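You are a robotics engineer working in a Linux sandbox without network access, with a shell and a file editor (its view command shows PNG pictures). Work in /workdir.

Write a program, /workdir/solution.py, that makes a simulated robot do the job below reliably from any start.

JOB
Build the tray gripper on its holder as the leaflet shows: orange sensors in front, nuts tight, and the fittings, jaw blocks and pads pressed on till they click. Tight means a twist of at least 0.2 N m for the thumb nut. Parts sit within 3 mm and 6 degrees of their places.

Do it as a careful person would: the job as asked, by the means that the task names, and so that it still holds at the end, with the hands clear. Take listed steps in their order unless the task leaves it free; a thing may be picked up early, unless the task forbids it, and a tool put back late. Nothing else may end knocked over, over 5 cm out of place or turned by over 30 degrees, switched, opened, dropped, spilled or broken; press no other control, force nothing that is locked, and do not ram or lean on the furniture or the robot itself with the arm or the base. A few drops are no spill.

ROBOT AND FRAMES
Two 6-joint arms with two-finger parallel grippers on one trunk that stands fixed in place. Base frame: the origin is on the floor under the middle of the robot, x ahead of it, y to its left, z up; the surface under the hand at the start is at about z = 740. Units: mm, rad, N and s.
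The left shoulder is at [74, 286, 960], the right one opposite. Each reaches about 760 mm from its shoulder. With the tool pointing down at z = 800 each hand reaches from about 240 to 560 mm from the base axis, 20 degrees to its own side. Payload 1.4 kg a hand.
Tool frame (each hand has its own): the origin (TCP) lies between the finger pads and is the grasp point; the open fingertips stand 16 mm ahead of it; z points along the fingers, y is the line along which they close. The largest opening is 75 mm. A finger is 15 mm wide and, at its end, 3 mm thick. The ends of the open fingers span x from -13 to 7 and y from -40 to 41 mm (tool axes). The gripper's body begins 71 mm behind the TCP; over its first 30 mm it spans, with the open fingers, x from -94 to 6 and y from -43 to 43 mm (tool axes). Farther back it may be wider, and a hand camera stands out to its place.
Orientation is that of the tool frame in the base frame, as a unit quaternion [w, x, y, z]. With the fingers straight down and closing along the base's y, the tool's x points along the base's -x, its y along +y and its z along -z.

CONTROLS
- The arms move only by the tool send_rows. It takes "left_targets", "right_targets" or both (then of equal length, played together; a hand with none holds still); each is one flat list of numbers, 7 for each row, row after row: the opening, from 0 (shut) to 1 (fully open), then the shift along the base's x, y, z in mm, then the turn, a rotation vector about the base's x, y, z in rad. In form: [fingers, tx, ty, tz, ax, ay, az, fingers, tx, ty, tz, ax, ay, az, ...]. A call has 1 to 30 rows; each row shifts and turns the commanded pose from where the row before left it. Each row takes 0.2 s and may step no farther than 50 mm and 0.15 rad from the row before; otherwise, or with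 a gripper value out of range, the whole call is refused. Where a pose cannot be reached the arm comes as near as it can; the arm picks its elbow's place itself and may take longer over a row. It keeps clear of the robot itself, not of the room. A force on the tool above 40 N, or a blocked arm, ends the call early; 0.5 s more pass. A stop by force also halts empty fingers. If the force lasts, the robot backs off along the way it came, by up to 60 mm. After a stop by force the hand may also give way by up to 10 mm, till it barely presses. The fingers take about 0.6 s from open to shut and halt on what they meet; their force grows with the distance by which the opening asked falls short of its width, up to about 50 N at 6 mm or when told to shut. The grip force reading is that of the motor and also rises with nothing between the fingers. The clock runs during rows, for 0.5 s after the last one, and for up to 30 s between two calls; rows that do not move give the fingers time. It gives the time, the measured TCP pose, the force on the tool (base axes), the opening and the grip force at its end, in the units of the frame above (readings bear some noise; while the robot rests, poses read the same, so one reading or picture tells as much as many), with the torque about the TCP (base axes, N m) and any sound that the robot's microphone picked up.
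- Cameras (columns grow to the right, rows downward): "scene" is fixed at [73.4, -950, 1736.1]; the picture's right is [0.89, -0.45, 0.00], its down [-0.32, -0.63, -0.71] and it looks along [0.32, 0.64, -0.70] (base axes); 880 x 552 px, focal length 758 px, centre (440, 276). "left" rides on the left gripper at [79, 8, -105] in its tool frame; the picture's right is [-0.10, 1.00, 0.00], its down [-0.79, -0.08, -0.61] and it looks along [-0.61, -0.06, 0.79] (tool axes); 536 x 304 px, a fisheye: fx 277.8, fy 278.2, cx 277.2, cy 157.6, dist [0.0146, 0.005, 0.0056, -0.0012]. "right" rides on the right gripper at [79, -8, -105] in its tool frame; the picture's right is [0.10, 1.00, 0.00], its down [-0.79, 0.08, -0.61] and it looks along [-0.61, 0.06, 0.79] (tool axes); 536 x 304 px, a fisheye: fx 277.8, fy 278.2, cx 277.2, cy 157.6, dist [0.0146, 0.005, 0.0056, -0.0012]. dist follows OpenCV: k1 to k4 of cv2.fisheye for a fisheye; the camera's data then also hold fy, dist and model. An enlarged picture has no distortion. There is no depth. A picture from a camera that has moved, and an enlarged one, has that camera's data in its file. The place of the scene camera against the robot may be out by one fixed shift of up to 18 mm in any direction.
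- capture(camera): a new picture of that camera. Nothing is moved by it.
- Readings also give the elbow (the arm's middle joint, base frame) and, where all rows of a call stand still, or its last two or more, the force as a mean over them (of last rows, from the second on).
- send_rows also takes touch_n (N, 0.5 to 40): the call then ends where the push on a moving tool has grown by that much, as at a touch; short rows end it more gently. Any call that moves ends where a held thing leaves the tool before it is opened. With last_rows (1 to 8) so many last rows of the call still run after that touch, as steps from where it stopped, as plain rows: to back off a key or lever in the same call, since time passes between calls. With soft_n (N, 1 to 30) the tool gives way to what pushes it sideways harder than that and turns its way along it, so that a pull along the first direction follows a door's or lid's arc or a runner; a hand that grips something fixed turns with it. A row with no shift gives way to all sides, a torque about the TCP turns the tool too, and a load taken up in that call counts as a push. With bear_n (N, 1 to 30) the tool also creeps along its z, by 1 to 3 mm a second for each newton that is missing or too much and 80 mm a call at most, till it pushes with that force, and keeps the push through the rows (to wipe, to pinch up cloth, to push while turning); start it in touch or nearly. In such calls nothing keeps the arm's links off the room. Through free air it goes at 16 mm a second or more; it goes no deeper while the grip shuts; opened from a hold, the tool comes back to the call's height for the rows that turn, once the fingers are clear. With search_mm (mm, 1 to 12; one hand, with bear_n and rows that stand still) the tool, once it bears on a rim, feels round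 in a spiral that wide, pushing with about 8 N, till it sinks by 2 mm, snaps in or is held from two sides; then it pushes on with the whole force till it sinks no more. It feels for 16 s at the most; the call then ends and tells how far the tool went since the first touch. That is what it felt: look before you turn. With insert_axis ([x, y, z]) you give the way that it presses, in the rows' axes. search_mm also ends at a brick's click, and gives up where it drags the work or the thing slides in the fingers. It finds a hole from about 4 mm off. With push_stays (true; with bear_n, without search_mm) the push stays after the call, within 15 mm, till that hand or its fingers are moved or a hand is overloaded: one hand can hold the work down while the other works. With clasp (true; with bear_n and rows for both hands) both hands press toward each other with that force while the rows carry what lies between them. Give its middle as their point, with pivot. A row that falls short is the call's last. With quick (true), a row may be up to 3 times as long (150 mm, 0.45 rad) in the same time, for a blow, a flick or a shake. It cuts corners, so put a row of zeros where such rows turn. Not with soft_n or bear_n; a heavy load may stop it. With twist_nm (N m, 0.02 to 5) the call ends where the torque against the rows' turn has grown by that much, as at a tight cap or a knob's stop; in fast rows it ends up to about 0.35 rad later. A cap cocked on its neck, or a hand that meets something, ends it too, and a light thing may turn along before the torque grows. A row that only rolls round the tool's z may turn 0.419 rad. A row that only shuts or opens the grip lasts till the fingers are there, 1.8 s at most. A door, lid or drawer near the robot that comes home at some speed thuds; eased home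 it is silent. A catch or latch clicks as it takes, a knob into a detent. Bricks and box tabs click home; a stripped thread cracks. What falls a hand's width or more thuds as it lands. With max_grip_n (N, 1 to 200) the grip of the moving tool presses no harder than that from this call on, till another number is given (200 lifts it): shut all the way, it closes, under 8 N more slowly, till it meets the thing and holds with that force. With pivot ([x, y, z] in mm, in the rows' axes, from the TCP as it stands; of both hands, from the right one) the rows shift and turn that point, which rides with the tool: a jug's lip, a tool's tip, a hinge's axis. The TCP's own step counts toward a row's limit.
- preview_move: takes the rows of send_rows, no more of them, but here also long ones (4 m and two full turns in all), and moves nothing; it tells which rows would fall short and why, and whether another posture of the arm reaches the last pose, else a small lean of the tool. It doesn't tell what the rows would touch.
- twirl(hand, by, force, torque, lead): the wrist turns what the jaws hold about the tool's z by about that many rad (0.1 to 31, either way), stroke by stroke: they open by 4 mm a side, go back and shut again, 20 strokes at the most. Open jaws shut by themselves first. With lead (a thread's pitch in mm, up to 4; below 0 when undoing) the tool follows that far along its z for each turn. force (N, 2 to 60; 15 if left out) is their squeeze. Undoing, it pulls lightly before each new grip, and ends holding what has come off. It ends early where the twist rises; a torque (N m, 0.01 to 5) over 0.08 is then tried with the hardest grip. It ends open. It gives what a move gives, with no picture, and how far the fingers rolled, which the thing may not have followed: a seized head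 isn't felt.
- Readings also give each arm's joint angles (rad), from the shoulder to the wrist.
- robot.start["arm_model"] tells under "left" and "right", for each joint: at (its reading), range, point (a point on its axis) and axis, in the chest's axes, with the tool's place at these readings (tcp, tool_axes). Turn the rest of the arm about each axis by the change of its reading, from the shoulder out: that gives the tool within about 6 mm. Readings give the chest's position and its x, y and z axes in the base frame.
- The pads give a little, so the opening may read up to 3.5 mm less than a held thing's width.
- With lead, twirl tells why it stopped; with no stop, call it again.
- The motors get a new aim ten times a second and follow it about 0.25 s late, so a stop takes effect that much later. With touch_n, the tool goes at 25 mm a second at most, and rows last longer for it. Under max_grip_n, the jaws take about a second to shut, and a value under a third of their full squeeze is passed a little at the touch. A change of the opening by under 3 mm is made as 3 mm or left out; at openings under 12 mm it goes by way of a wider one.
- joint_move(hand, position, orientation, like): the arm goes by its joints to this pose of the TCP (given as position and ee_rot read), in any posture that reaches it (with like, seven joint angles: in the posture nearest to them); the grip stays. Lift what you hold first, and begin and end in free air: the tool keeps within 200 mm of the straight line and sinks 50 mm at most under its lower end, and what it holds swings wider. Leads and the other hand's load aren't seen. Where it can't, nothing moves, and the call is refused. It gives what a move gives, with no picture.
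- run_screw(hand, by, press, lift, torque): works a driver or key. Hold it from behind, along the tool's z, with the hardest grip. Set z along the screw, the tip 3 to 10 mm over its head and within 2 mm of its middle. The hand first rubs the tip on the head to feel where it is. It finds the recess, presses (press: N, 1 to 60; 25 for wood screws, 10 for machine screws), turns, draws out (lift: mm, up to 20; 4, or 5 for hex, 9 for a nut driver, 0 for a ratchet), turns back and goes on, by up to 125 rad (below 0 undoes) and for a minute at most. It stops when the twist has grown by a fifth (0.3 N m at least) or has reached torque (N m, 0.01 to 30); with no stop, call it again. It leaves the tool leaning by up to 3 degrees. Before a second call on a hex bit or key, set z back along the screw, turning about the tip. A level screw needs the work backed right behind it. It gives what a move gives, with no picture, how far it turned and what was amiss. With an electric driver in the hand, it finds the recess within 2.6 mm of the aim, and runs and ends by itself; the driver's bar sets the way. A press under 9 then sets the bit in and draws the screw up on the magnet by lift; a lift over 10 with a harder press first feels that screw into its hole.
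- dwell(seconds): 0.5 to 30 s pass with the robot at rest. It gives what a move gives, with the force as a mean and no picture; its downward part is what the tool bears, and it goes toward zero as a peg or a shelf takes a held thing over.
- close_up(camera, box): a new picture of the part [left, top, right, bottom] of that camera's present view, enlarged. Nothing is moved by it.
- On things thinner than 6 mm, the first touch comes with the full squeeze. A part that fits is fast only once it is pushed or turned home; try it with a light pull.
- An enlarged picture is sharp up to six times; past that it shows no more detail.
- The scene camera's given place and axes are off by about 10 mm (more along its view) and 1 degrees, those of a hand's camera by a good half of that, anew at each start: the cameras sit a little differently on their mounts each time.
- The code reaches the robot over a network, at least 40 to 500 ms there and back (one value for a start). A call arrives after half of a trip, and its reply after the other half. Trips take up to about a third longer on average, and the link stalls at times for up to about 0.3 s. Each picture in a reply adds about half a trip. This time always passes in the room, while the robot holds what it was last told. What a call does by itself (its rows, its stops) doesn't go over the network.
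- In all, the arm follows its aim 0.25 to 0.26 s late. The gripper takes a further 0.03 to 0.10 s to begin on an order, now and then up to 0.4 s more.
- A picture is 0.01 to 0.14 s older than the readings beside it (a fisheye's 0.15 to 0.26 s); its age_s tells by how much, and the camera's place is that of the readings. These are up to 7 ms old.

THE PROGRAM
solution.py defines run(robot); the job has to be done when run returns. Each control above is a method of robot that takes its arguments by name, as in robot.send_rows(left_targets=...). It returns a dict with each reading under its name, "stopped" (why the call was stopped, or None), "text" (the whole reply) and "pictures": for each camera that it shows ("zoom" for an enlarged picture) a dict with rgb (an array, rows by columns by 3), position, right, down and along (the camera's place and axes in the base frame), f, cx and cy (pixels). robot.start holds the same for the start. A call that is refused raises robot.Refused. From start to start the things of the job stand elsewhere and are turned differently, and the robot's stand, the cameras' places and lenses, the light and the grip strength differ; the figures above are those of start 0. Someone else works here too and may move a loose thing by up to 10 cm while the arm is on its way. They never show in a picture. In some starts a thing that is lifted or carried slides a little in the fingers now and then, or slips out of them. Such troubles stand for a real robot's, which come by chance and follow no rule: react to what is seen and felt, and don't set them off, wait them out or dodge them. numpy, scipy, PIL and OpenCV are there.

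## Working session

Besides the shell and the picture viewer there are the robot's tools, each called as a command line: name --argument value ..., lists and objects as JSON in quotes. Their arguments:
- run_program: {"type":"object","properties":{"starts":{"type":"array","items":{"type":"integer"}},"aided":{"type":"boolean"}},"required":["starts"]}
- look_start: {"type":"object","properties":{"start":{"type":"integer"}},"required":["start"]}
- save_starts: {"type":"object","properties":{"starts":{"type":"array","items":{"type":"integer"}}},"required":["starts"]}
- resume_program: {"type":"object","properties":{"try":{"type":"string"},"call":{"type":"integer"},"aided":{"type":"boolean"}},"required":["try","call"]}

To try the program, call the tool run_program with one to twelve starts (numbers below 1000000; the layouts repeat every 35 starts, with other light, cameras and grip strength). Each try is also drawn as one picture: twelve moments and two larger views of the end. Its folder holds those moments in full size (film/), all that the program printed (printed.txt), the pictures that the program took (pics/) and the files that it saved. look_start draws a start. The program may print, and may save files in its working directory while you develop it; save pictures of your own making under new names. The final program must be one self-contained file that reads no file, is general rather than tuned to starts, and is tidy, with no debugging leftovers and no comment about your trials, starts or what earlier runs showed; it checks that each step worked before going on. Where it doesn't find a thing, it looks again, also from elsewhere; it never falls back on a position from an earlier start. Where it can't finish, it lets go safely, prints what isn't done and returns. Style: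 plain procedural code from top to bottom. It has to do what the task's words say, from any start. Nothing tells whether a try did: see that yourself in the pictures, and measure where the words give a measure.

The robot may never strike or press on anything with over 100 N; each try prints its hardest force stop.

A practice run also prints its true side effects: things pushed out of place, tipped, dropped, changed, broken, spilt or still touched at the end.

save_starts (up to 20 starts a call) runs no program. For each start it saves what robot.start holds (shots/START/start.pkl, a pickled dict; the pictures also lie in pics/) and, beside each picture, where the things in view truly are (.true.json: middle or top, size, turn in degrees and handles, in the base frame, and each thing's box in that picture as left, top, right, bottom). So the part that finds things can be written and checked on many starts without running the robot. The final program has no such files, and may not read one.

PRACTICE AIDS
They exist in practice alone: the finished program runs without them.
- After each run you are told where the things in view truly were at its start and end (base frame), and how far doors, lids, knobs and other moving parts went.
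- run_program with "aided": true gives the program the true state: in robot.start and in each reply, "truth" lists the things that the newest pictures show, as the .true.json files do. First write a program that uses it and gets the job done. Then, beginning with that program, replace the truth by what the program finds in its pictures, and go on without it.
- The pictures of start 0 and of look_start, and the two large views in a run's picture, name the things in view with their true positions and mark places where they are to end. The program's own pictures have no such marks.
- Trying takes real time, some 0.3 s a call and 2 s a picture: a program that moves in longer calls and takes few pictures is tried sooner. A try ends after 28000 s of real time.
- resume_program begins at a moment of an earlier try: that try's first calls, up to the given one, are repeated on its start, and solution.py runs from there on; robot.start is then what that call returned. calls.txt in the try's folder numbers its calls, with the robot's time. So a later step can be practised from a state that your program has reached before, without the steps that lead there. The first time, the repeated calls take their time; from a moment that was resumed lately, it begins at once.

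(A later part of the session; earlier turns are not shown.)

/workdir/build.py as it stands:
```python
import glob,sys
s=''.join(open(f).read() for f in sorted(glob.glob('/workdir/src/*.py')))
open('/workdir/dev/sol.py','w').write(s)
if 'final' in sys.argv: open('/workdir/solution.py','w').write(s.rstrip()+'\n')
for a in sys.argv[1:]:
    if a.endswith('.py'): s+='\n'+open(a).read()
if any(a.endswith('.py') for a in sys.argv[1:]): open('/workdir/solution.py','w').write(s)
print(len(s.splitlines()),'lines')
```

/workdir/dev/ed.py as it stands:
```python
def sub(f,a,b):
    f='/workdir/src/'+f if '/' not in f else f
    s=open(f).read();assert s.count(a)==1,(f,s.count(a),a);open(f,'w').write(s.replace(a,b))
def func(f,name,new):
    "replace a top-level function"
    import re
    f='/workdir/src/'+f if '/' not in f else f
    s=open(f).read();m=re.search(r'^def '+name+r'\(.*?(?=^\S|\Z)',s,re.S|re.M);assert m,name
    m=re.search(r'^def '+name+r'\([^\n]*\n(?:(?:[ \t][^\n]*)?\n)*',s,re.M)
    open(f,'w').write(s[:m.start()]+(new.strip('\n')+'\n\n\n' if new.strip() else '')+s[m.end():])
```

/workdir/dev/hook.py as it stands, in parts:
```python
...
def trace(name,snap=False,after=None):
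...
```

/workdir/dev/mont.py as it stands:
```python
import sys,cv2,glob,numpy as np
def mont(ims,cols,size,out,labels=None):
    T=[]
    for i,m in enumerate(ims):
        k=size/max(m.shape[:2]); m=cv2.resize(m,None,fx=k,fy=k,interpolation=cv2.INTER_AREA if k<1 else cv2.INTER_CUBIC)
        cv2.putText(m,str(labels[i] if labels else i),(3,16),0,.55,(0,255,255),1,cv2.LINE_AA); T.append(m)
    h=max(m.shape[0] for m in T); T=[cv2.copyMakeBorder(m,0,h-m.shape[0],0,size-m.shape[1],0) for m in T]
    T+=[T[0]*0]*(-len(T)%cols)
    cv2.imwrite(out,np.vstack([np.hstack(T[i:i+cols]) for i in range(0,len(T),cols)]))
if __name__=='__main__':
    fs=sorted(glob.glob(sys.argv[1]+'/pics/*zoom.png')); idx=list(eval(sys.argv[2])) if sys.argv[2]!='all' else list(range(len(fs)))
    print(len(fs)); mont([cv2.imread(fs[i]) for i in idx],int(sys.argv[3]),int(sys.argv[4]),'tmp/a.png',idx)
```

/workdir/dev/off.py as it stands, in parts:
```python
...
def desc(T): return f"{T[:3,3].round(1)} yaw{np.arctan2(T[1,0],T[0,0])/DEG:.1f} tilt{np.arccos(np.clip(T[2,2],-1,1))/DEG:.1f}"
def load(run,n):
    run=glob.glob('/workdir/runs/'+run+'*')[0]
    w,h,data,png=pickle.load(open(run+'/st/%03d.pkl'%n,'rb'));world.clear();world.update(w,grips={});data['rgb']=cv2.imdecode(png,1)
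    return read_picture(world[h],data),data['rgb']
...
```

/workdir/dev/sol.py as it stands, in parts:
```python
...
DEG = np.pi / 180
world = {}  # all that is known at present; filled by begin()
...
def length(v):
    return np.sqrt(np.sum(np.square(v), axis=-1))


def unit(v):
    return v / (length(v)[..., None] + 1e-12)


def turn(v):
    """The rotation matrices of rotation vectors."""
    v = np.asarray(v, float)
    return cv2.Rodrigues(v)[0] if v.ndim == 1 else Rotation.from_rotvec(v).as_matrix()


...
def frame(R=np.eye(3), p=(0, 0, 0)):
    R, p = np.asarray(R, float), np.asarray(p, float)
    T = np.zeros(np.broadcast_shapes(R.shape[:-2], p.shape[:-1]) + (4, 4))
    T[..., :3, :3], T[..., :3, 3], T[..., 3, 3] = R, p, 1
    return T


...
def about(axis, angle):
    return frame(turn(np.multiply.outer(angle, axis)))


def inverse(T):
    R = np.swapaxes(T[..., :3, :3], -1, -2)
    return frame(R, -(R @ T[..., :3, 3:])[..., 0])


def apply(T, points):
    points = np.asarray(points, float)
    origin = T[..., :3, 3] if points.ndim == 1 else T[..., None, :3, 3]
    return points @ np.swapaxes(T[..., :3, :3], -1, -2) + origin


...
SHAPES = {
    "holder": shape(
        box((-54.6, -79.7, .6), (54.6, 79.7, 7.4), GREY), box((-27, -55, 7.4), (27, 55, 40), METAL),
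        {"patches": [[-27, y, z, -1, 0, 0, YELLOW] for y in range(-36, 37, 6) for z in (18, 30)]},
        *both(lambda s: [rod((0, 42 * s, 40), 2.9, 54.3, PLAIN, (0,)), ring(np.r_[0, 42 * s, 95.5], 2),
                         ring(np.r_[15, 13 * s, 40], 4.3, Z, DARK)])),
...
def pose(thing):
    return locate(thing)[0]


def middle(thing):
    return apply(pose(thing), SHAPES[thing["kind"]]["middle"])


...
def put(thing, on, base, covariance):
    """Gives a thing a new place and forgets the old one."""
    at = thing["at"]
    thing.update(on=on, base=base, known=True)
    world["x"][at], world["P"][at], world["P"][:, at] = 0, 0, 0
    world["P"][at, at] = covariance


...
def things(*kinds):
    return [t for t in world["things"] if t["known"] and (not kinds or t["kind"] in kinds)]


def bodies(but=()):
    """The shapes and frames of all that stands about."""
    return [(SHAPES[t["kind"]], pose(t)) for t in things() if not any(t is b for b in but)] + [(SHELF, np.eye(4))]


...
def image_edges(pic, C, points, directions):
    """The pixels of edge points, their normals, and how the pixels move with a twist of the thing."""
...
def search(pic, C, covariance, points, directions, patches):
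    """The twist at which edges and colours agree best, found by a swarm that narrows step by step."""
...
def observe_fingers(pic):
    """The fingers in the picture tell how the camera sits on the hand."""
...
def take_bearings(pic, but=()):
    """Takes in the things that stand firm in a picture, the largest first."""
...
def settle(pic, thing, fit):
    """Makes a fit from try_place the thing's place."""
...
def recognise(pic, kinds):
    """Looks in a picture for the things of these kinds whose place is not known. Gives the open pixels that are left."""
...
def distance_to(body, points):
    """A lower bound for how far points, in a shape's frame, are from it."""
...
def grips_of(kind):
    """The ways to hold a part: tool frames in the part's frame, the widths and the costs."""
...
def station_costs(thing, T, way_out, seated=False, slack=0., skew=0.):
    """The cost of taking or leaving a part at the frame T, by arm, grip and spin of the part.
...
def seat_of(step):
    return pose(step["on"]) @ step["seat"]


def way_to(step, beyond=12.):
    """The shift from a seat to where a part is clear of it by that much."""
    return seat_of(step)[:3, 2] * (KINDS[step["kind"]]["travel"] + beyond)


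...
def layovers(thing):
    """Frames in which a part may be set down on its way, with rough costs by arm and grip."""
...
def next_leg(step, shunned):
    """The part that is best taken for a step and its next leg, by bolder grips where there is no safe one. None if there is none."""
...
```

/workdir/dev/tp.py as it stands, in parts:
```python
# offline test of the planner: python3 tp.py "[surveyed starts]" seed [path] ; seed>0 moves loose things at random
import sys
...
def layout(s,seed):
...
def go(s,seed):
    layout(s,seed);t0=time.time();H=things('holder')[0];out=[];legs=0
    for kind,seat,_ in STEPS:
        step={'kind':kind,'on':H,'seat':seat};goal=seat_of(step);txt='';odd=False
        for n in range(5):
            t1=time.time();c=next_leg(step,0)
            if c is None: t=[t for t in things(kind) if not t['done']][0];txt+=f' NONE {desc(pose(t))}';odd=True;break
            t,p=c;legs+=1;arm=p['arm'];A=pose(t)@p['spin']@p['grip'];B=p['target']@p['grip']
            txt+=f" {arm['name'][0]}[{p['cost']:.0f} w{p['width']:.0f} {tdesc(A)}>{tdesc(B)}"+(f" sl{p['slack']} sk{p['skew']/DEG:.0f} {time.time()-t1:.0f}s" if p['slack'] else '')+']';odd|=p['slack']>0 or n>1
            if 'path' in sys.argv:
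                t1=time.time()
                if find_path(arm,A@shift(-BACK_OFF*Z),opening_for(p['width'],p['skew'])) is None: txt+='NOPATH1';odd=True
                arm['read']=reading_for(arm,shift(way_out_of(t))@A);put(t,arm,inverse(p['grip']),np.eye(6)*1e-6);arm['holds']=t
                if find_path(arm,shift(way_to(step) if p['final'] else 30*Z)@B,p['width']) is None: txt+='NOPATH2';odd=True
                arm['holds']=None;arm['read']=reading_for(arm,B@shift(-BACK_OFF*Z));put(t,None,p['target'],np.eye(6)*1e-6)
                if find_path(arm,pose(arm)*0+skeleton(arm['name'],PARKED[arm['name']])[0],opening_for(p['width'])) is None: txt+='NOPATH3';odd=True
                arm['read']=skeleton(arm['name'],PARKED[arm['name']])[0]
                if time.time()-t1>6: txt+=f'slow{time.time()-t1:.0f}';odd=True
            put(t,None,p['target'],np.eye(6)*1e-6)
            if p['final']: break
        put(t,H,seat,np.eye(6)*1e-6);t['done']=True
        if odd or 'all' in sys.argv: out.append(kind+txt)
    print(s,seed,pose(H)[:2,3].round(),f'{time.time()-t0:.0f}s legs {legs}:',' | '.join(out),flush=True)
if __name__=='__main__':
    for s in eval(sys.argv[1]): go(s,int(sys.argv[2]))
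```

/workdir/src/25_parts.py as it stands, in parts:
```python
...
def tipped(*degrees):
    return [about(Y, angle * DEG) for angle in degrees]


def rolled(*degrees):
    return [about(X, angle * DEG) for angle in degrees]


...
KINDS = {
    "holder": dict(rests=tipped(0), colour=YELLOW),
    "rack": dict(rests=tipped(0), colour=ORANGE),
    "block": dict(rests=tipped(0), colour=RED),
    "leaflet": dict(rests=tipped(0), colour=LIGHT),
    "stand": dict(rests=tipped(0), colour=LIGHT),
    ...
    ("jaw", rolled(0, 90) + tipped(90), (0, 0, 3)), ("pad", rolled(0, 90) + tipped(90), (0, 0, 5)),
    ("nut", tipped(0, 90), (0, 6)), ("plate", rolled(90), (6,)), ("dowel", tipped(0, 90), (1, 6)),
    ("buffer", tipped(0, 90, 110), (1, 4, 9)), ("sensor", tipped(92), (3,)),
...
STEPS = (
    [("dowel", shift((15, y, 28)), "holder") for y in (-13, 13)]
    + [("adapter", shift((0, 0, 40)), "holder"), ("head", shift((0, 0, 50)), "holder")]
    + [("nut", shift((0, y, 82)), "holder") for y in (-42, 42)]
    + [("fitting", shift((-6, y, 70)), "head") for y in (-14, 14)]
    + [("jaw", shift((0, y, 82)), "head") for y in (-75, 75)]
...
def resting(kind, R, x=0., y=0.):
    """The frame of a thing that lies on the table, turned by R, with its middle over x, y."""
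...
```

View /workdir/tmp/a.png

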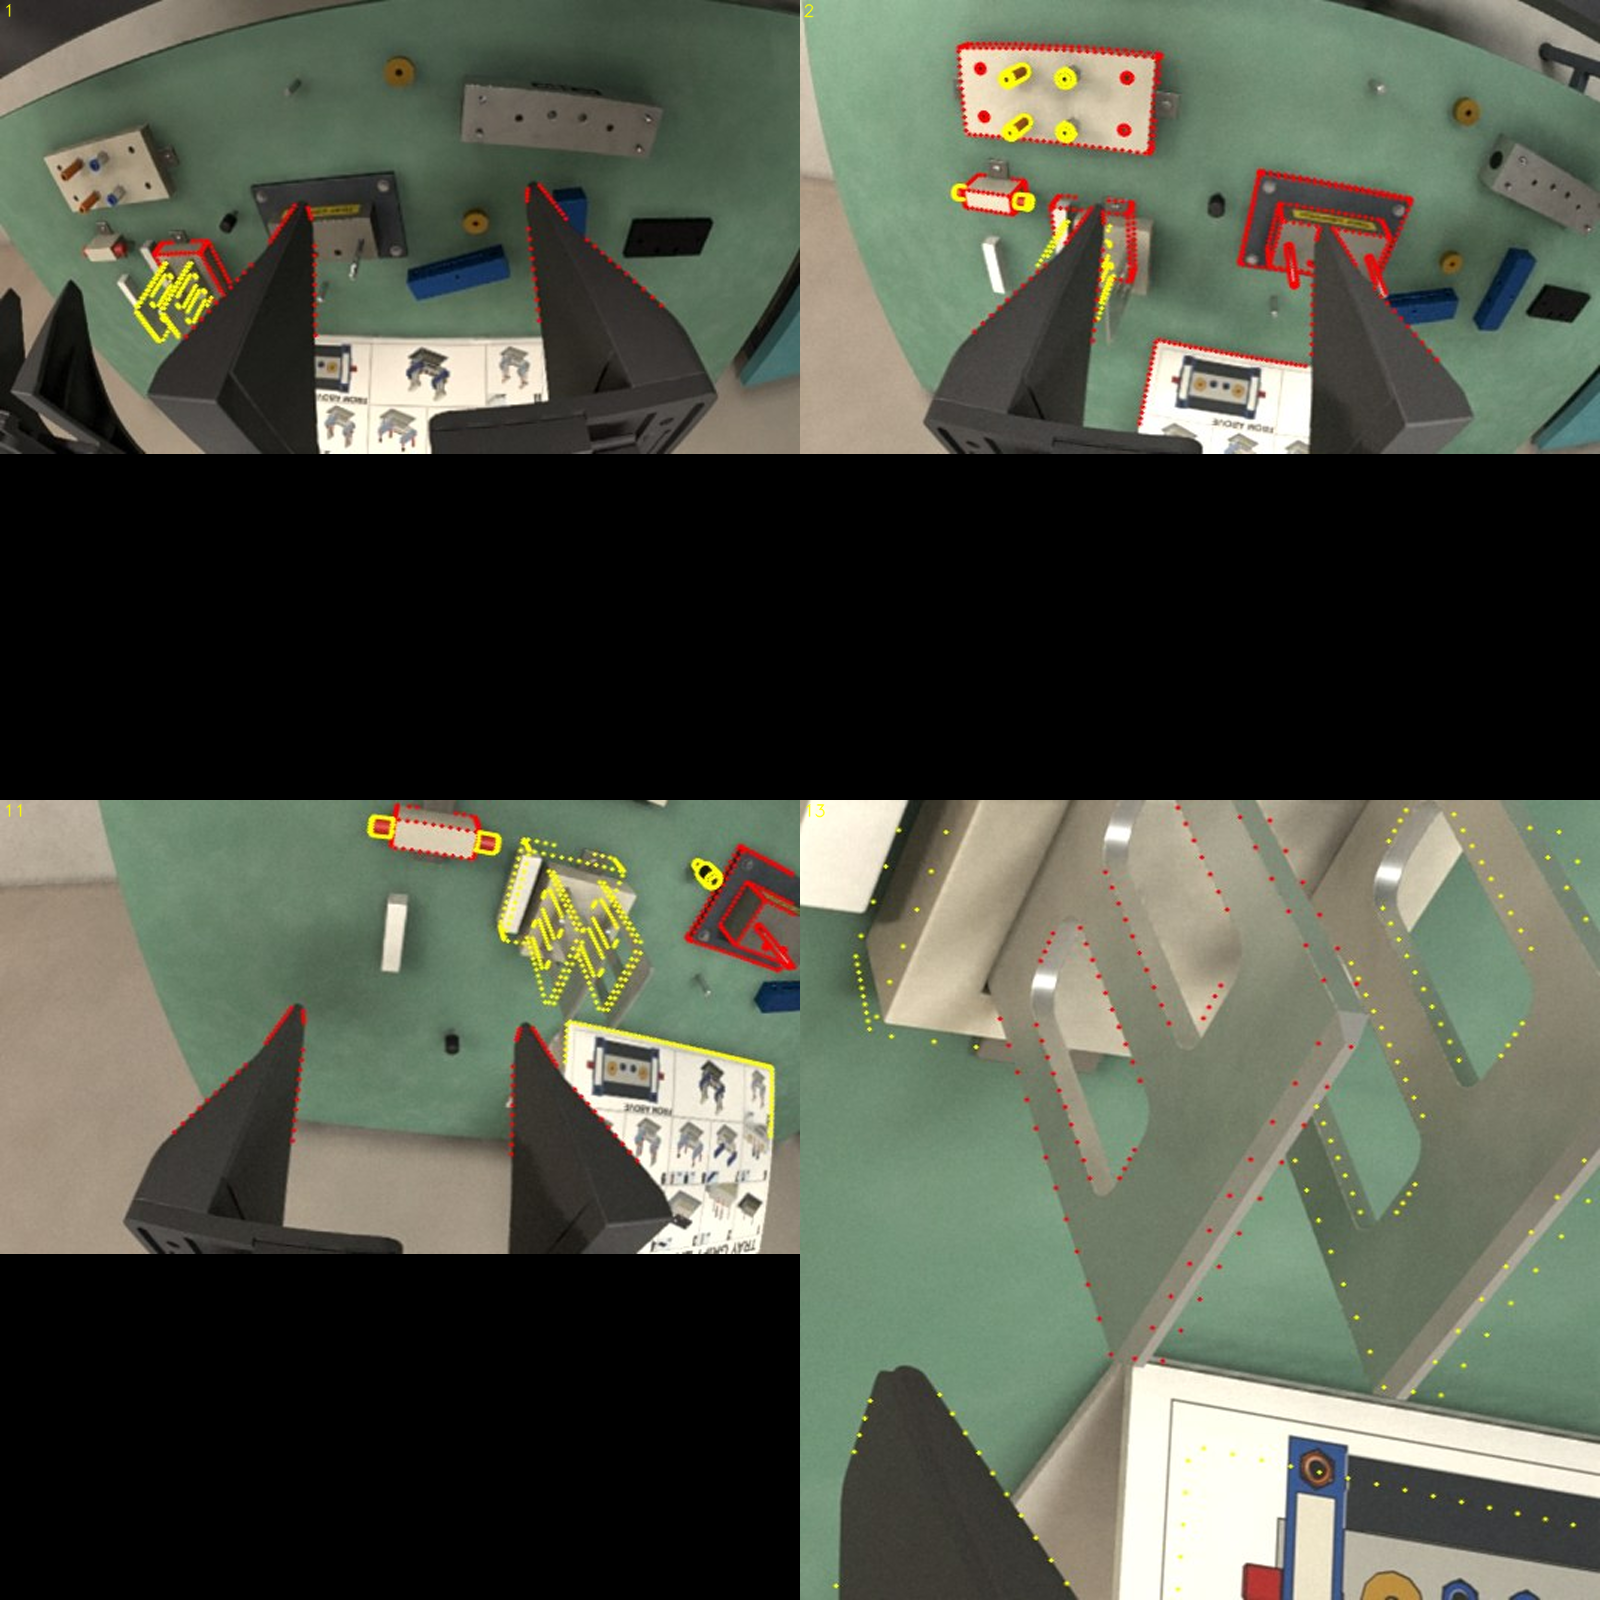

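```bash
cd /workdir; df -h . | tail -1; for d in runs/01[5-9]* runs/02*; do echo $d $(ls $d/st 2>/dev/null | wc -l); done; cat dev/e2.py; python3 - <<'E'
import glob,re,numpy as np,collections
S=collections.defaultdict(list)
for f in sorted(glob.glob('runs/01[89]*/log.txt')+glob.glob('runs/020*/log.txt')):
    typ=None
    for l in open(f):
        if 'PIC' in l: typ='fish' if 'fish' in l else 'zoom'
        m=re.search(r'fit (\w+) (\w*) n(\d+) e([\d.]+) c([\d.]+) s([\d.]+)',l)
        if m and m.group(2)!='wide': S[m.group(1),typ].append([float(m.group(i)) for i in (3,4,5,6)])
for k in sorted(S):
    a=np.array(S[k]);print(k,len(a),'n med',np.median(a[:,0]),'e hist',np.histogram(a[:,1],[0,.4,.5,.6,.7,.8,.9,1.01])[0])
print()
S=collections.defaultdict(list)
for f in sorted(glob.glob('runs/01[89]*/log.txt')+glob.glob('runs/020*/log.txt')):
    kind=None
    for l in open(f):
        m=re.search(r'> settle pic (\w+)',l)
        if m: kind=m.group(1)
        m=re.search(r'< settle.* n(\d+) e([\d.]+) c([\d.]+) sc([\d.]+)',l)
        if m: S[kind].append(f"{m.group(2)}/{m.group(4)}")
for k in S: print(k,' '.join(sorted(S[k])))
E
```

```text
/dev/vda        252G  3.4G   78G   5% /
runs/015_start0 38
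runs/016_start0 0
runs/017_start1 138
runs/017_start2 20
runs/018_start10 20
runs/018_start11 31
runs/018_start3 24
runs/018_start4 23
runs/018_start5 22
runs/018_start6 26
runs/018_start7 20
runs/018_start8 30
runs/018_start9 23
runs/019_start2 176
runs/019_start3 208
runs/020_start4 154
runs/020_start5 96
runs/020_start6 77
runs/020_start9 180
def main():
    survey()
    os.makedirs('/workdir/surv',exist_ok=True);pickle.dump(_state(),open('/workdir/surv/%s.pkl'%os.getcwd().split('start')[-1],'wb'))
    if not os.getcwd().endswith(('start3','start4')): return
    H=things('holder')[0];arm=world['right'];rows=[]
    T=pose(H)@shift((0,-42,80))@about(Y,150*DEG)
    travel(arm,T@shift(-42*Z),30);look_at(arm,apply(pose(H),[[0,-42,80],[0,0,40]]));T=pose(H)@shift((0,-42,80))@about(Y,150*DEG)
    glide(arm,T);set_jaws(arm,0);cmd=arm['read'].copy();rob=world['robot'];at=np.zeros(6)
    for off in [np.zeros(6)]+[s*np.eye(6)[i]*(7 if i<3 else .05) for i in range(6) for s in (1,-1)]+[np.zeros(6)]:
        r=rob.send_rows(right_targets=[0,*map(float,(off-at)/2)]*2+[0.]*21);at=off;note(r)
        rows.append((frame(turn(off[3:])@cmd[:3,:3],cmd[:3,3]+off[:3]),arm['read'].copy(),np.r_[r['right_force'],r['right_torque']],r['right_joint angles']))
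    pickle.dump(rows,open('stiff.pkl','wb'));set_jaws(arm,30);back_off(arm)
('adapter', 'fish') 18 n med 113.0 e hist [0 1 1 3 4 4 5]
('adapter', 'zoom') 123 n med 62.0 e hist [ 3  0  4  7  8 24 77]
('block', 'fish') 56 n med 76.0 e hist [ 0  0  0  0  1 23 32]
('block', 'zoom') 78 n med 44.5 e hist [ 4  0  1  2  9 25 37]
('buffer', 'zoom') 158 n med 46.0 e hist [19  6  5 16 17 42 53]
('dowel', 'zoom') 123 n med 36.0 e hist [ 1  0  3  7 13 40 59]
('fitting', 'zoom') 146 n med 51.0 e hist [ 2  0  4  6 12 23 99]
('head', 'fish') 51 n med 194.0 e hist [ 0  0  0  3 20 23  5]
('head', 'zoom') 326 n med 74.0 e hist [  9   1   4  25 120 112  55]
('holder', 'fish') 193 n med 275.0 e hist [  1   1   0   4  56 105  26]
('holder', 'zoom') 343 n med 68.0 e hist [  1   4  14  47 101  72 104]
('jaw', 'fish') 52 n med 123.0 e hist [ 1  0  3  1 15 21 11]
('jaw', 'zoom') 325 n med 66.0 e hist [ 11   1   0  18  59 112 124]
('nut', 'zoom') 258 n med 76.0 e hist [ 13   1   2   1  21  50 170]
('pad', 'fish') 23 n med 39.0 e hist [ 0  0  0  0  2  8 13]
('pad', 'zoom') 118 n med 57.0 e hist [ 8  0  3 11 26 41 29]
('pin', 'zoom') 70 n med 37.0 e hist [ 3  0  1 12 19 18 17]
('plate', 'fish') 163 n med 82.0 e hist [10  3 19 38 55 35  3]
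('plate', 'zoom') 218 n med 49.5 e hist [36  8 15 23 40 57 39]
('rack', 'fish') 128 n med 179.0 e hist [ 0  1  0  7 29 53 38]
('rack', 'zoom') 113 n med 47.0 e hist [ 1  0  3 16 37 32 24]
('sensor', 'zoom') 105 n med 58.0 e hist [ 2  2 10  7 17 30 37]
('stand', 'fish') 136 n med 67.5 e hist [ 2  2  6 25 55 30 16]
('stand', 'zoom') 145 n med 31.0 e hist [17 10  7 24 18 38 31]

holder 0.74/1.52 0.76/1.47 0.78/1.66 0.79/1.45 0.80/1.56 0.81/1.42 0.81/1.42 0.81/1.51 0.87/1.42 0.88/1.62 0.88/1.62 0.90/1.46 0.90/1.46 0.93/1.67 0.93/1.67
rack 0.71/1.36 0.74/1.38 0.74/1.78 0.77/1.79 0.80/1.69 0.81/1.86 0.82/1.27 0.82/1.30 0.82/1.72 0.86/1.22 0.87/1.87 0.88/1.28 0.88/1.32 0.89/1.94 0.91/1.23
stand 0.56/1.80 0.57/0.31 0.59/1.88 0.61/1.52 0.67/1.78 0.68/1.80 0.68/1.82 0.70/1.66 0.70/1.78 0.71/1.65 0.72/1.67 0.73/1.48 0.74/1.83 0.75/2.10 0.76/1.43
block 0.78/1.44 0.78/1.71 0.78/2.09 0.78/2.13 0.78/2.27 0.81/1.38 0.83/1.51 0.85/1.60 0.85/1.64 0.87/1.61 0.88/1.65 0.89/1.53 0.91/1.46 0.91/1.70 0.98/1.72
nut 0.68/0.32 0.77/0.26 0.77/0.35 0.84/0.24 0.86/0.38 0.87/0.25 0.87/0.25 0.89/0.26 0.89/0.28 0.89/0.30 0.89/0.44 0.90/0.33 0.90/0.37 0.90/0.40 0.91/0.28 0.92/0.42 0.92/0.52 0.93/0.45 0.94/0.41 0.94/0.58 0.94/0.58 0.95/0.28 0.95/0.37 0.95/0.37 0.95/0.45 0.95/0.45 0.96/0.33 0.96/0.36 0.96/0.36 0.96/0.42 0.98/0.28 0.98/0.48 1.00/0.28
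dowel 0.73/0.29 0.75/0.25 0.76/0.24 0.76/0.25 0.76/0.30 0.79/0.26 0.81/0.27 0.81/0.27 0.82/0.26 0.82/0.28 0.84/0.26 0.84/0.27 0.84/0.27 0.84/0.28 0.84/0.30 0.85/0.24 0.85/0.28 0.85/0.32 0.86/0.27 0.87/0.32 0.89/0.25 0.89/0.27 0.89/0.29 0.89/0.29 0.90/0.25 0.90/0.31 0.92/0.25 0.92/0.42 0.94/0.26
buffer 0.55/0.79 0.61/0.29 0.61/0.33 0.63/0.26 0.88/0.24 0.89/0.34 0.91/0.24 0.91/0.25 0.91/0.36 0.92/0.25 0.92/0.26 0.93/0.28 0.93/0.29 0.93/0.44 0.94/0.31 0.95/0.27 0.95/0.28 0.95/0.31 0.95/0.36 0.96/0.29 0.96/0.33 0.96/0.36 0.97/0.24 0.97/0.31 0.97/0.33 0.97/0.33 0.98/0.25 0.99/0.24 0.99/0.25 0.99/0.26 1.00/0.25
head 0.68/0.57 0.69/0.48 0.70/0.37 0.74/0.45 0.78/0.36 0.78/0.39 0.79/0.63 0.79/0.64 0.80/0.34 0.80/0.44 0.82/0.42 0.82/0.69 0.84/0.30 0.85/0.36 0.88/0.48 0.91/0.33
adapter 0.69/0.34 0.74/0.35 0.74/0.38 0.77/0.33 0.80/0.57 0.85/0.65 0.87/0.24 0.89/0.34 0.91/0.25 0.91/0.28 0.91/0.29 0.92/0.29 0.93/0.25 0.93/0.29 0.96/0.70 0.97/0.26 0.97/0.26 0.97/0.43 0.99/0.43 0.99/0.66
pad 0.64/0.28 0.66/0.27 0.70/0.25 0.72/0.28 0.75/0.30 0.75/0.30 0.76/0.31 0.76/0.32 0.77/0.27 0.78/0.28 0.79/0.28 0.79/0.34 0.80/0.30 0.82/0.31 0.83/0.25 0.84/0.27 0.84/0.27 0.86/0.28 0.87/0.28 0.87/0.28 0.87/0.28 0.87/0.29 0.89/0.29 0.96/0.29 0.97/0.24 0.97/0.24 0.97/0.25 0.97/0.25 0.97/0.28 0.99/0.25 0.99/0.28
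leaflet 0.96/2.04 0.96/2.06 0.99/1.76 0.99/2.00 1.00/1.55 1.00/1.73 1.00/1.76 1.00/1.78 1.00/1.87 1.00/1.89 1.00/1.90 1.00/1.98 1.00/2.00 1.00/2.00 1.00/2.01
jaw 0.56/0.28 0.59/0.28 0.62/0.76 0.63/0.75 0.64/0.33 0.73/0.30 0.75/0.28 0.75/0.30 0.75/0.46 0.76/0.35 0.77/0.35 0.78/0.27 0.78/0.33 0.79/0.29 0.79/0.33 0.82/0.32 0.82/0.42 0.82/0.49 0.83/0.27 0.83/0.33 0.84/0.28 0.84/0.30 0.85/0.27 0.85/0.27 0.85/0.27 0.88/0.36 0.89/0.27 0.90/0.63 0.91/0.26 0.91/0.26 0.91/0.27 0.93/0.40 0.95/0.28
```

```bash
cd /workdir; python3 build.py >/dev/null; cat > /tmp/b2.py <<'E'
import sys; sys.path.insert(0,'/workdir/dev')
from off import *
R=[];cur={}
_s=sol.search
def search(pic,C,cov,points,directions,patches):
    _,normals,moves=image_edges(pic,C,points,directions);cur['reach']=np.sqrt(np.trace(np.einsum("nij,nik->jk",moves,moves)/len(points)@cov))
    return _s(pic,C,cov,points,directions,patches)
sol.search=search
_t=sol.try_fit
def tf(pic,thing,*a):
    f=_t(pic,thing,*a)
    if f: f['reach']=cur['reach']
    return f
sol.try_fit=tf
_a=sol.accept
def ac(pic,thing,fit):
    if 'reach' in fit: R.append((run,n,thing['kind'],'dist' in pic,fit['count'],fit['edges'],fit['reach'],fit['surprise']))
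    _a(pic,thing,fit)
sol.accept=ac
for run in sys.argv[1:]:
    for n in range(1,70):
        if not os.path.exists(f'/workdir/runs/{run}/st/{n:03d}.pkl'): break
        pic,rgb=load(run,n)
        if 'dist' in pic: observe_fingers(pic)
        take_bearings(pic)
pickle.dump(R,open('/tmp/b2_%s.pkl'%sys.argv[1],'wb'))
E
export OMP_NUM_THREADS=1; (python3 /tmp/b2.py 020_start4 018_start10 018_start11 018_start3 018_start7 018_start8 & python3 /tmp/b2.py 020_start5 020_start6 020_start9 018_start4; wait); python3 - <<'E'
import pickle,glob,numpy as np
R=sum([pickle.load(open(f,'rb')) for f in glob.glob('/tmp/b2_*.pkl')],[])
print(len(R),np.percentile([r[6] for r in R],[10,50,90,99]))
for r in R:
    if r[4]*(r[5]-.62)<2.5*np.log2(r[6]/2) or r[5]<.6: print(*r[:5],'%.2f reach %.1f s%.1f'%r[5:])
E
```

```text
850 [ 0.62942806  1.86174452  8.22446918 30.3030333 ]
020_start4 2 stand True 80 0.66 reach 19.6 s2.4
020_start4 3 stand True 74 0.53 reach 1.1 s2.2
020_start4 10 pin False 48 0.62 reach 3.1 s0.8
020_start4 13 plate False 96 0.69 reach 32.6 s24.2
020_start4 15 stand False 53 0.57 reach 30.8 s5.0
020_start4 16 stand False 55 0.56 reach 27.7 s1.4
020_start4 20 pad False 24 0.83 reach 31.3 s0.3
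020_start4 24 pad False 26 0.73 reach 7.3 s2.0
020_start4 30 plate False 72 0.58 reach 38.0 s22.8
020_start4 35 nut False 43 0.79 reach 22.0 s4.9
020_start4 41 dowel False 30 0.60 reach 4.6 s12.9
020_start4 54 jaw False 29 0.79 reach 13.5 s4.5
020_start4 55 holder False 51 0.65 reach 7.8 s1.7
020_start4 69 holder False 33 0.82 reach 27.0 s2.1
018_start10 2 plate True 44 0.59 reach 2.0 s1.1
018_start10 8 stand False 29 0.93 reach 26.9 s0.3
018_start10 8 block False 28 0.71 reach 4.7 s7.3
018_start10 12 stand True 66 0.52 reach 0.9 s1.5
018_start11 11 plate True 77 0.58 reach 0.9 s0.4
018_start11 12 plate True 82 0.59 reach 0.7 s0.8
018_start11 20 plate True 26 0.58 reach 0.4 s0.2
018_start3 9 stand True 71 0.58 reach 1.0 s1.9
018_start7 5 plate False 22 0.55 reach 5.5 s6.0
018_start7 6 plate True 19 0.58 reach 0.5 s0.5
018_start7 10 plate True 104 0.51 reach 0.8 s1.9
018_start7 12 plate False 22 0.91 reach 33.1 s3.3
018_start8 28 plate True 109 0.58 reach 0.5 s0.4
020_start5 9 stand False 49 0.82 reach 28.9 s4.3
020_start5 65 stand True 35 0.51 reach 0.6 s0.4
020_start5 65 plate True 35 0.57 reach 0.5 s0.4
020_start6 8 plate True 63 0.56 reach 0.9 s0.6
020_start6 25 plate True 115 0.53 reach 0.5 s0.6
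020_start6 34 pad False 33 0.55 reach 2.0 s3.4
020_start6 35 block False 16 0.81 reach 5.4 s0.9
020_start6 68 head False 46 0.67 reach 7.5 s1.4
020_start9 13 stand True 66 0.59 reach 0.9 s1.6
020_start9 14 plate False 63 0.78 reach 33.3 s1.0
020_start9 25 plate True 56 0.57 reach 0.6 s1.4
020_start9 31 plate False 80 0.59 reach 0.9 s0.6
020_start9 46 buffer False 31 0.52 reach 1.4 s1.2
020_start9 47 holder False 120 0.62 reach 8.9 s4.5
020_start9 58 holder False 51 0.63 reach 27.4 s3.3
020_start9 59 stand False 42 0.52 reach 22.5 s6.3
020_start9 62 holder False 17 0.88 reach 7.5 s1.0
018_start4 8 plate True 51 0.55 reach 1.0 s2.2
```

```bash
cd /workdir; cat > /tmp/b3.py <<'E'
import sys; sys.path.insert(0,'/workdir/dev')
from off import *
def tdesc(T): return f"t{np.degrees(np.arccos(np.clip(-T[2,2],-1,1)))*(1 if T[2,0]<=0.01 else -1):.0f}s{np.degrees(np.arcsin(np.clip(abs(T[2,1]),0,1))):.0f}"
pic,rgb=load('020_start6',77);take_bearings(pic);recognise(pic,['nut'])
t=[t for t in things('nut') if not t['done']][0];print(desc(pose(t)))
step=[s for s in world['steps'] if s['part'] is None][0]
g=grips_of('nut');ang=np.degrees(np.arctan2(g['frames'][:,0,2],-g['frames'][:,2,2])).round()
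def rng(c): return [sorted(set(ang[np.isfinite(c[h])].astype(int).tolist())) for h in (0,1)]
print('all',sorted(set(ang)))
print('start',rng(station_costs(t,pose(t),30*Z).min(-1)))
print('seat',rng(station_costs(t,seat_of(step),way_to(step),True).min(-1)))
fr,rough,pr=layovers(t)
for p in np.unique(pr): print(p,rng(rough[pr==p].min(0)))
for k in ('dowel','buffer','sensor','fitting','pin'):
    g=grips_of(k);print(k,len(g['frames']),sorted(set(np.degrees(np.arctan2(g['frames'][:,0,2],-g['frames'][:,2,2])).round().astype(int).tolist())))
E
python3 /tmp/b3.py
```

```text
[343.8  61.5 755. ] yaw142.4 tilt180.0
all [np.float64(-180.0), np.float64(-171.0), np.float64(-162.0), np.float64(-153.0), np.float64(-144.0), np.float64(-135.0), np.float64(-126.0), np.float64(-117.0), np.float64(-108.0), np.float64(-99.0), np.float64(-90.0), np.float64(-81.0), np.float64(-72.0), np.float64(-63.0), np.float64(-54.0), np.float64(-45.0), np.float64(-36.0), np.float64(-27.0), np.float64(-18.0), np.float64(-9.0), np.float64(0.0), np.float64(9.0), np.float64(18.0), np.float64(27.0), np.float64(36.0), np.float64(45.0), np.float64(54.0), np.float64(63.0), np.float64(72.0), np.float64(81.0), np.float64(90.0), np.float64(99.0), np.float64(108.0), np.float64(117.0), np.float64(126.0), np.float64(135.0), np.float64(144.0), np.float64(153.0), np.float64(162.0), np.float64(171.0)]
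start [[-180, -171, -162, -153, -144, -135, 153, 162, 171], [-180, -171, -162, -153, -144, -135, 153, 162, 171]]
seat [[-45, -36, -27, -18, -9, 0, 9, 18, 27, 36, 45, 54, 63, 72, 81], [-54, 36, 45, 54, 63, 72, 81]]
0 [[-27, -18, -9, 0, 9, 18, 27, 36, 45], [-27, -18, -9, 0, 9, 18, 27, 36, 45]]
6 [[-126, -117, -108, -99, -90, -81, -72, -63, -54, -45, 54, 63, 72, 81, 90, 99, 108, 117, 126, 135], [-126, -117, -108, -99, -90, -81, -72, -63, -54, -45, 54, 63, 72, 81, 90, 99, 108, 117, 126, 135]]
dowel 150 [-180, -171, -162, -153, -144, -135, -126, -117, -108, -99, -90, -81, -72, -63, -54, -45, -36, -27, -18, -9, 0, 9, 18, 27, 36, 45, 54, 63, 72, 81, 90, 99, 108, 117, 126, 135, 144, 153, 162, 171]
buffer 152 [-180, -171, -162, -153, -144, -135, -126, -117, -108, -99, -90, -81, -72, -63, -54, -45, -36, -27, -18, -9, 0, 9, 18, 27, 36, 45, 54, 63, 72, 81, 90, 99, 108, 117, 126, 135, 144, 153, 162, 171]
sensor 304 [-180, -171, -162, -153, -144, -135, -126, -117, -108, -99, -90, -81, -72, -63, -54, -45, -36, -27, -18, -9, 0, 9, 18, 27, 36, 45, 54, 63, 72, 81, 90, 99, 108, 117, 126, 135, 144, 153, 162, 171]
fitting 150 [-180, -171, -162, -153, -144, -135, -126, -117, -108, -99, -90, -81, -72, -63, -54, -45, -36, -27, -18, -9, 0, 9, 18, 27, 36, 45, 54, 63, 72, 81, 90, 99, 108, 117, 126, 135, 144, 153, 162, 171]
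pin 152 [-180, -171, -162, -153, -144, -135, -126, -117, -108, -99, -90, -81, -72, -63, -54, -45, -36, -27, -18, -9, 0, 9, 18, 27, 36, 45, 54, 63, 72, 81, 90, 99, 108, 117, 126, 135, 144, 153, 162, 171]
```

```bash
cd /workdir; cat > dev/td.py <<'E'
# offline test of planning after a drop: python3 td.py "[surveyed starts]" seed [kinds]
import sys
from tp import *
FALLS={'head':tipped(0,90,-90,180),'adapter':tipped(0),'jaw':rolled(0,90,180),'pad':rolled(0,90,180),'nut':tipped(0,180,180,90),'buffer':tipped(90,75,180),
 'sensor':tipped(92,76),'fitting':tipped(90,75,180),'pin':tipped(90,80,180),'plate':rolled(90),'dowel':tipped(90)}
def fall(t,goal,rnd):
    k=t['kind'];m=middle(t);d=(goal-m)*[1,1,0]
    for _ in range(300):
        rest=FALLS[k][rnd.integers(len(FALLS[k]))]
        p=m+unit(d)*min(rnd.exponential(170)+10,length(d))+rnd.normal(size=3)*25;U=resting(k,about(Z,rnd.uniform(0,6.3))@rest,*p[:2])
        pts=apply(U,np.vstack([SHAPES[k]['edges'][:,:3],SHAPES[k]['patches'][:,:3]]))
        room=min(distance_to(b,apply(inverse(F),pts)).min() for b,F in bodies([t]))
        if p[0]>pose(things('holder')[0])[0,3]-215 and room>.3: put(t,None,U,np.eye(6)*1e-6);return room
def go(s,seed,kinds):
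    layout(s,0);t0=time.time();H=things('holder')[0];out=[];legs=0;rnd=np.random.default_rng(seed*100+s)
    for kind,seat,_ in STEPS:
        step={'kind':kind,'on':H,'seat':seat};goal=seat_of(step);rest=[t for t in things(kind) if not t['done']];t=rest[0]
        if kinds and kind not in kinds: put(t,H,seat,np.eye(6)*1e-6);t['done']=True;continue
        room=fall(t,goal[:3,3],rnd);txt=f" {middle(t)[:2].round()} tilt{np.degrees(np.arccos(np.clip(pose(t)[2,2],-1,1))):.0f} room{room:.0f}";odd=False
        for o in rest[1:]: o['done']=True
        if 'save' in sys.argv: pickle.dump(({k:v for k,v in world.items() if k!='grips'},step),open(f'/tmp/td_{s}_{seed}_{kind}{len(rest)}.pkl','wb'))
        for n in range(5):
            t1=time.time();c=next_leg(step,0)
            if c is None: txt+=' NONE';odd=True;break
            t,p=c;legs+=1;arm=p['arm'];A=pose(t)@p['spin']@p['grip'];B=p['target']@p['grip']
            txt+=f" {arm['name'][0]}[{p['cost']:.0f} w{p['width']:.0f} {tdesc(A)}>{tdesc(B)}"+(f" sl{p['slack']} sk{p['skew']/DEG:.0f}" if p['slack'] else '')+']';odd|=p['slack']>1 or n>2
            T=p['target']
            if not p['final']:
                tilt=np.degrees(np.arccos(np.clip(T[2,2],-1,1)))
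                if 95<tilt<120:
                    c0=apply(T,SHAPES[kind]['middle']);T=resting(kind,frame(turn(unit(np.cross(T[:3,2],Z))*(tilt-90)*DEG))@T,*c0[:2])
            put(t,None,T,np.eye(6)*1e-6)
            if p['final']: break
        for o in rest[1:]: o['done']=False
        put(t,H,seat,np.eye(6)*1e-6);t['done']=True
        if odd or 'all' in sys.argv: out.append(kind+txt)
    print(s,seed,pose(H)[:2,3].round(),f'{time.time()-t0:.0f}s legs {legs}:','\n      '.join(['']+out),flush=True)
if __name__=='__main__':
    for s in eval(sys.argv[1]): go(s,int(sys.argv[2]),[a for a in sys.argv[3:] if a in KINDS])
E
python3 - <<'E'
import sys;sys.path.insert(0,'/workdir/dev')
from ed import *
sub('25_parts.py','("nut", tipped(0, 90), (0, 6))','("nut", tipped(0, 90, 102), (0, 6, 8))')
E
python3 build.py >/dev/null; cd dev; export OMP_NUM_THREADS=1; (timeout 550 python3 td.py "[3,4,5,6]" 1 save > /tmp/o1 & timeout 550 python3 td.py "[7,8,9,10,11]" 1 save > /tmp/o2; wait); cat /tmp/o1 /tmp/o2
```

```text
3 1 [429.  45.] 17s legs 30: 
      dowel [ 591. -166.] tilt90 room24 r[25 w8 t31s15>t27s0 sl2 sk0] r[9 w8 t36s0>t-54s0]
      plate [496. -69.] tilt90 room2 NONE
4 1 [423. -70.] 23s legs 28: 
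      buffer [ 464. -186.] tilt75 room17 NONE
      sensor [ 404. -160.] tilt76 room5 NONE
      plate [ 408. -210.] tilt90 room3 NONE
      plate [ 441. -198.] tilt90 room14 NONE
5 1 [535.  92.] 15s legs 28: 
      plate [525. -37.] tilt90 room15 NONE
      plate [587. -30.] tilt90 room9 NONE
6 1 [488.  93.] 17s legs 28: 
      plate [533. -23.] tilt90 room3 NONE
      plate [589.  50.] tilt90 room12 NONE
7 1 [428.  -9.] 18s legs 26: 
      buffer [504. -13.] tilt180 room14 NONE
      plate [ 444. -142.] tilt90 room3 NONE
      plate [ 451. -140.] tilt90 room12 NONE
8 1 [430. -56.] 15s legs 31: 
      plate [ 432. -182.] tilt90 room12 NONE
9 1 [429.   4.] 28s legs 33: 
      plate [ 531. -105.] tilt90 room2 NONE
      plate [ 489. -123.] tilt90 room2 NONE
10 1 [424.   1.] 14s legs 24: 
      plate [ 451. -134.] tilt90 room5 NONE
      plate [ 512. -111.] tilt90 room1 NONE
11 1 [486.  53.] 19s legs 29: 
      plate [495. -87.] tilt90 room3 NONE
      plate [571. -62.] tilt90 room2 NONE
      pin [533. -37.] tilt180 room4 NONE
```

```bash
cd /workdir; cat > /tmp/b4.py <<'E'
import sys; sys.path.insert(0,'/workdir/dev')
from off import *
def rng(c,g):
    f=g['frames'];ang=np.degrees(np.arctan2(np.where(np.abs(f[:,0,1])>.9,f[:,1,2],f[:,0,2]),-f[:,2,2])).round()
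    return [{w:sorted(set(ang[np.isfinite(c[h])&(g['widths']==w)].astype(int).tolist())) for w in sorted(set(g['widths'].tolist()))} for h in (0,1)]
for a in sys.argv[1:]:
    w,step=pickle.load(open(f'/tmp/td_{a}.pkl','rb'));world.clear();world.update(w,grips={});k=step['kind']
    t=[t for t in things(k) if not t['done']][0];g=grips_of(k);print(a,desc(pose(t)))
    for sl in (0,1,2): print('  start',sl,rng(station_costs(t,pose(t),30*Z,False,sl).min(-1),g))
    print('  seat',rng(station_costs(t,seat_of(step),way_to(step),True,1).min(-1),g))
    fr,rough,pr=layovers(t)
    for p in np.unique(pr): print('  lay',p,rng(rough[pr==p].min(0),g))
E
python3 /tmp/b4.py 5_1_plate2 5_1_plate1 6_1_plate1 8_1_plate2 8_1_plate1 4_1_buffer2 4_1_buffer1 7_1_buffer1
```

```text
5_1_plate2 [470.3 -36.8 742. ] yaw90.1 tilt90.0
  start 0 [{4: [], 64: []}, {4: [], 64: []}]
  start 1 [{4: [], 64: []}, {4: [], 64: []}]
  start 2 [{4: [], 64: []}, {4: [], 64: []}]
  seat [{4: [-90, -81, -72, -63, -54, -45, -36, 36, 45, 54, 63, 72, 81, 90], 64: [-72, -63, -54, -45, -36, -27, 27, 36, 45, 54, 63, 72]}, {4: [-90, -81, -72, -63, -54, -45, -36, 36, 45, 54, 63, 72, 81, 90], 64: [-90, -81, -72, -63, -54, -45, 45, 54, 63, 72, 81, 90]}]
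  lay 6 [{4: [], 64: [-99, -90, -81]}, {4: [], 64: [-99, -90, -81]}]
5_1_plate1 [641.7 -26.5 742. ] yaw-86.6 tilt90.0
  start 0 [{4: [], 64: []}, {4: [], 64: []}]
  start 1 [{4: [], 64: []}, {4: [], 64: []}]
  start 2 [{4: [], 64: []}, {4: [], 64: []}]
  seat [{4: [-90, -81, -72, -63, -54, -45, -36, -27, -18, 18, 27, 36, 45, 54, 63, 72, 81, 90], 64: [-54, -45, -36, -27, -18, 18, 27, 36, 45, 54]}, {4: [-108, -99, -90, -81, -72, 72, 81, 90, 99, 108], 64: []}]
  lay 6 [{4: [], 64: [-99, -90, -81]}, {4: [], 64: [-99, -90, -81]}]
6_1_plate1 [584.8  -4.7 742. ] yaw175.6 tilt90.0
  start 0 [{4: [], 64: []}, {4: [], 64: []}]
  start 1 [{4: [], 64: []}, {4: [], 64: []}]
  start 2 [{4: [], 64: []}, {4: [], 64: []}]
  seat [{4: [-90, -81, -72, -63, -54, -45, -36, -27, -18, -9, 9, 18, 27, 36, 45, 54, 63, 72, 81, 90], 64: [-72, -63, -54, -45, -36, -27, -18, -9, 0, 9, 18, 27, 36, 45, 54, 63, 72]}, {4: [-99, -90, -81, -72, -63, 63, 72, 81, 90, 99], 64: []}]
  lay 6 [{4: [], 64: [-99, -90, -81]}, {4: [], 64: [-99, -90, -81]}]
8_1_plate2 [ 486.4 -185.6  742. ] yaw-94.2 tilt90.0
  start 0 [{4: [], 64: []}, {4: [], 64: []}]
  start 1 [{4: [], 64: []}, {4: [], 64: []}]
  start 2 [{4: [], 64: []}, {4: [], 64: []}]
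  seat [{4: [-90, -81, -72, -63, -54, -45, 45, 54, 63, 72, 81, 90], 64: [-72, -63, -54, -45, -36, 36, 45, 54, 63, 72]}, {4: [-81, -72, -63, -54, -45, -36, -27, -18, -9, 0, 9, 18, 27, 36, 45, 54, 63, 72, 81], 64: [-81, -72, -63, -54, -45, -36, -27, -18, -9, 0, 9, 18, 27, 36, 45, 54, 63, 72, 81]}]
  lay 6 [{4: [], 64: [-99, -90, -81]}, {4: [], 64: [-99, -90, -81]}]
8_1_plate1 [459.3  58.4 742. ] yaw-105.6 tilt90.0
  start 0 [{4: [], 64: []}, {4: [], 64: [-90, -81, 81, 90]}]
  start 1 [{4: [], 64: []}, {4: [], 64: [-90, -81, -72, 72, 81, 90]}]
  start 2 [{4: [], 64: []}, {4: [], 64: [-90, -81, -72, -63, 63, 72, 81, 90]}]
  seat [{4: [-90, -81, -72, -63, -54, -45, -36, -27, -18, 18, 27, 36, 45, 54, 63, 72, 81, 90], 64: [-90, -81, -72, -63, -54, -45, -36, -27, -18, -9, 9, 18, 27, 36, 45, 54, 63, 72, 81, 90]}, {4: [-90, -81, -72, -63, -54, -45, -36, -27, -18, 18, 27, 36, 45, 54, 63, 72, 81, 90], 64: [-36, -27, -18, 18, 27, 36]}]
  lay 6 [{4: [], 64: [-99, -90, -81]}, {4: [], 64: [-99, -90, -81]}]
4_1_buffer2 [ 456.2 -199.9  744.4] yaw62.8 tilt75.0
  start 0 [{16: []}, {16: []}]
  start 1 [{16: []}, {16: []}]
  start 2 [{16: []}, {16: []}]
  seat [{16: [36, 45, 54, 63, 72, 81, 90]}, {16: [-45, -36, -27, -18, -9, 0, 9, 18, 27, 36, 45, 54, 63, 72, 81]}]
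  lay 1 [{16: [-36, -27, -18, -9, 0, 9, 18, 27, 36, 45, 54]}, {16: [-36, -27, -18, -9, 0, 9, 18, 27, 36, 45, 54]}]
  lay 4 [{16: [-117, -108, -99, -90, -81, -72, -63, -54, -45, 63, 72, 81, 90, 99, 108, 117, 126, 135]}, {16: [-117, -108, -99, -90, -81, -72, -63, -54, -45, 63, 72, 81, 90, 99, 108, 117, 126, 135]}]
  lay 9 [{16: [-144, -135, -126, -117, -108, -99, -90, -81, -72, -63, 81, 90, 99, 108, 117, 126, 135, 144, 153, 162]}, {16: [-144, -135, -126, -117, -108, -99, -90, -81, -72, -63, 81, 90, 99, 108, 117, 126, 135, 144, 153, 162]}]
4_1_buffer1 [ 620.8 -380.2  773. ] yaw50.4 tilt180.0
  start 0 [{16: []}, {16: [-153, -144, -135, 153, 162]}]
  start 1 [{16: []}, {16: [-162, -153, -144, -135, 153, 162]}]
  start 2 [{16: []}, {16: [-162, -153, -144, -135, -126, 153, 162, 171]}]
  seat [{16: [-63, -54, -45, -36, -27, -18, -9, 18, 27, 36, 45, 54, 63, 72, 81, 90]}, {16: [-45, -36, -27, -18, -9, 18, 27, 36, 45, 54, 63, 72, 81]}]
  lay 1 [{16: [-36, -27, -18, -9, 0, 9, 18, 27, 36, 45, 54]}, {16: [-36, -27, -18, -9, 0, 9, 18, 27, 36, 45, 54]}]
  lay 4 [{16: [-117, -108, -99, -90, -81, -72, -63, -54, -45, 63, 72, 81, 90, 99, 108, 117, 126, 135]}, {16: [-117, -108, -99, -90, -81, -72, -63, -54, -45, 63, 72, 81, 90, 99, 108, 117, 126, 135]}]
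  lay 9 [{16: [-144, -135, -126, -117, -108, -99, -90, -81, -72, -63, 81, 90, 99, 108, 117, 126, 135, 144, 153, 162]}, {16: [-144, -135, -126, -117, -108, -99, -90, -81, -72, -63, 81, 90, 99, 108, 117, 126, 135, 144, 153, 162]}]
7_1_buffer1 [542.3 -23.4 773. ] yaw-0.3 tilt180.0
  start 0 [{16: [-153, -144, -135]}, {16: [-162, -153, -144, -135, 153, 162]}]
  start 1 [{16: [-153, -144, -135]}, {16: [-162, -153, -144, -135, 144, 153, 162, 171]}]
  start 2 [{16: [-153, -144, -135, -126, 144, 153]}, {16: [-162, -153, -144, -135, -126, 144, 153, 162, 171]}]
  seat [{16: [-63, -54, -45, -36, -27, -18, -9, 0, 9, 18, 27, 36, 45, 54, 63, 72, 81, 90]}, {16: [-36, -27, -18, 27, 36, 45, 54, 63, 72, 81]}]
  lay 1 [{16: [-36, -27, -18, -9, 0, 9, 18, 27, 36, 45, 54]}, {16: [-36, -27, -18, -9, 0, 9, 18, 27, 36, 45, 54]}]
  lay 4 [{16: [-117, -108, -99, -90, -81, -72, -63, -54, -45, 63, 72, 81, 90, 99, 108, 117, 126, 135]}, {16: [-117, -108, -99, -90, -81, -72, -63, -54, -45, 63, 72, 81, 90, 99, 108, 117, 126, 135]}]
  lay 9 [{16: [-144, -135, -126, -117, -108, -99, -90, -81, -72, -63, 81, 90, 99, 108, 117, 126, 135, 144, 153, 162]}, {16: [-144, -135, -126, -117, -108, -99, -90, -81, -72, -63, 81, 90, 99, 108, 117, 126, 135, 144, 153, 162]}]
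```

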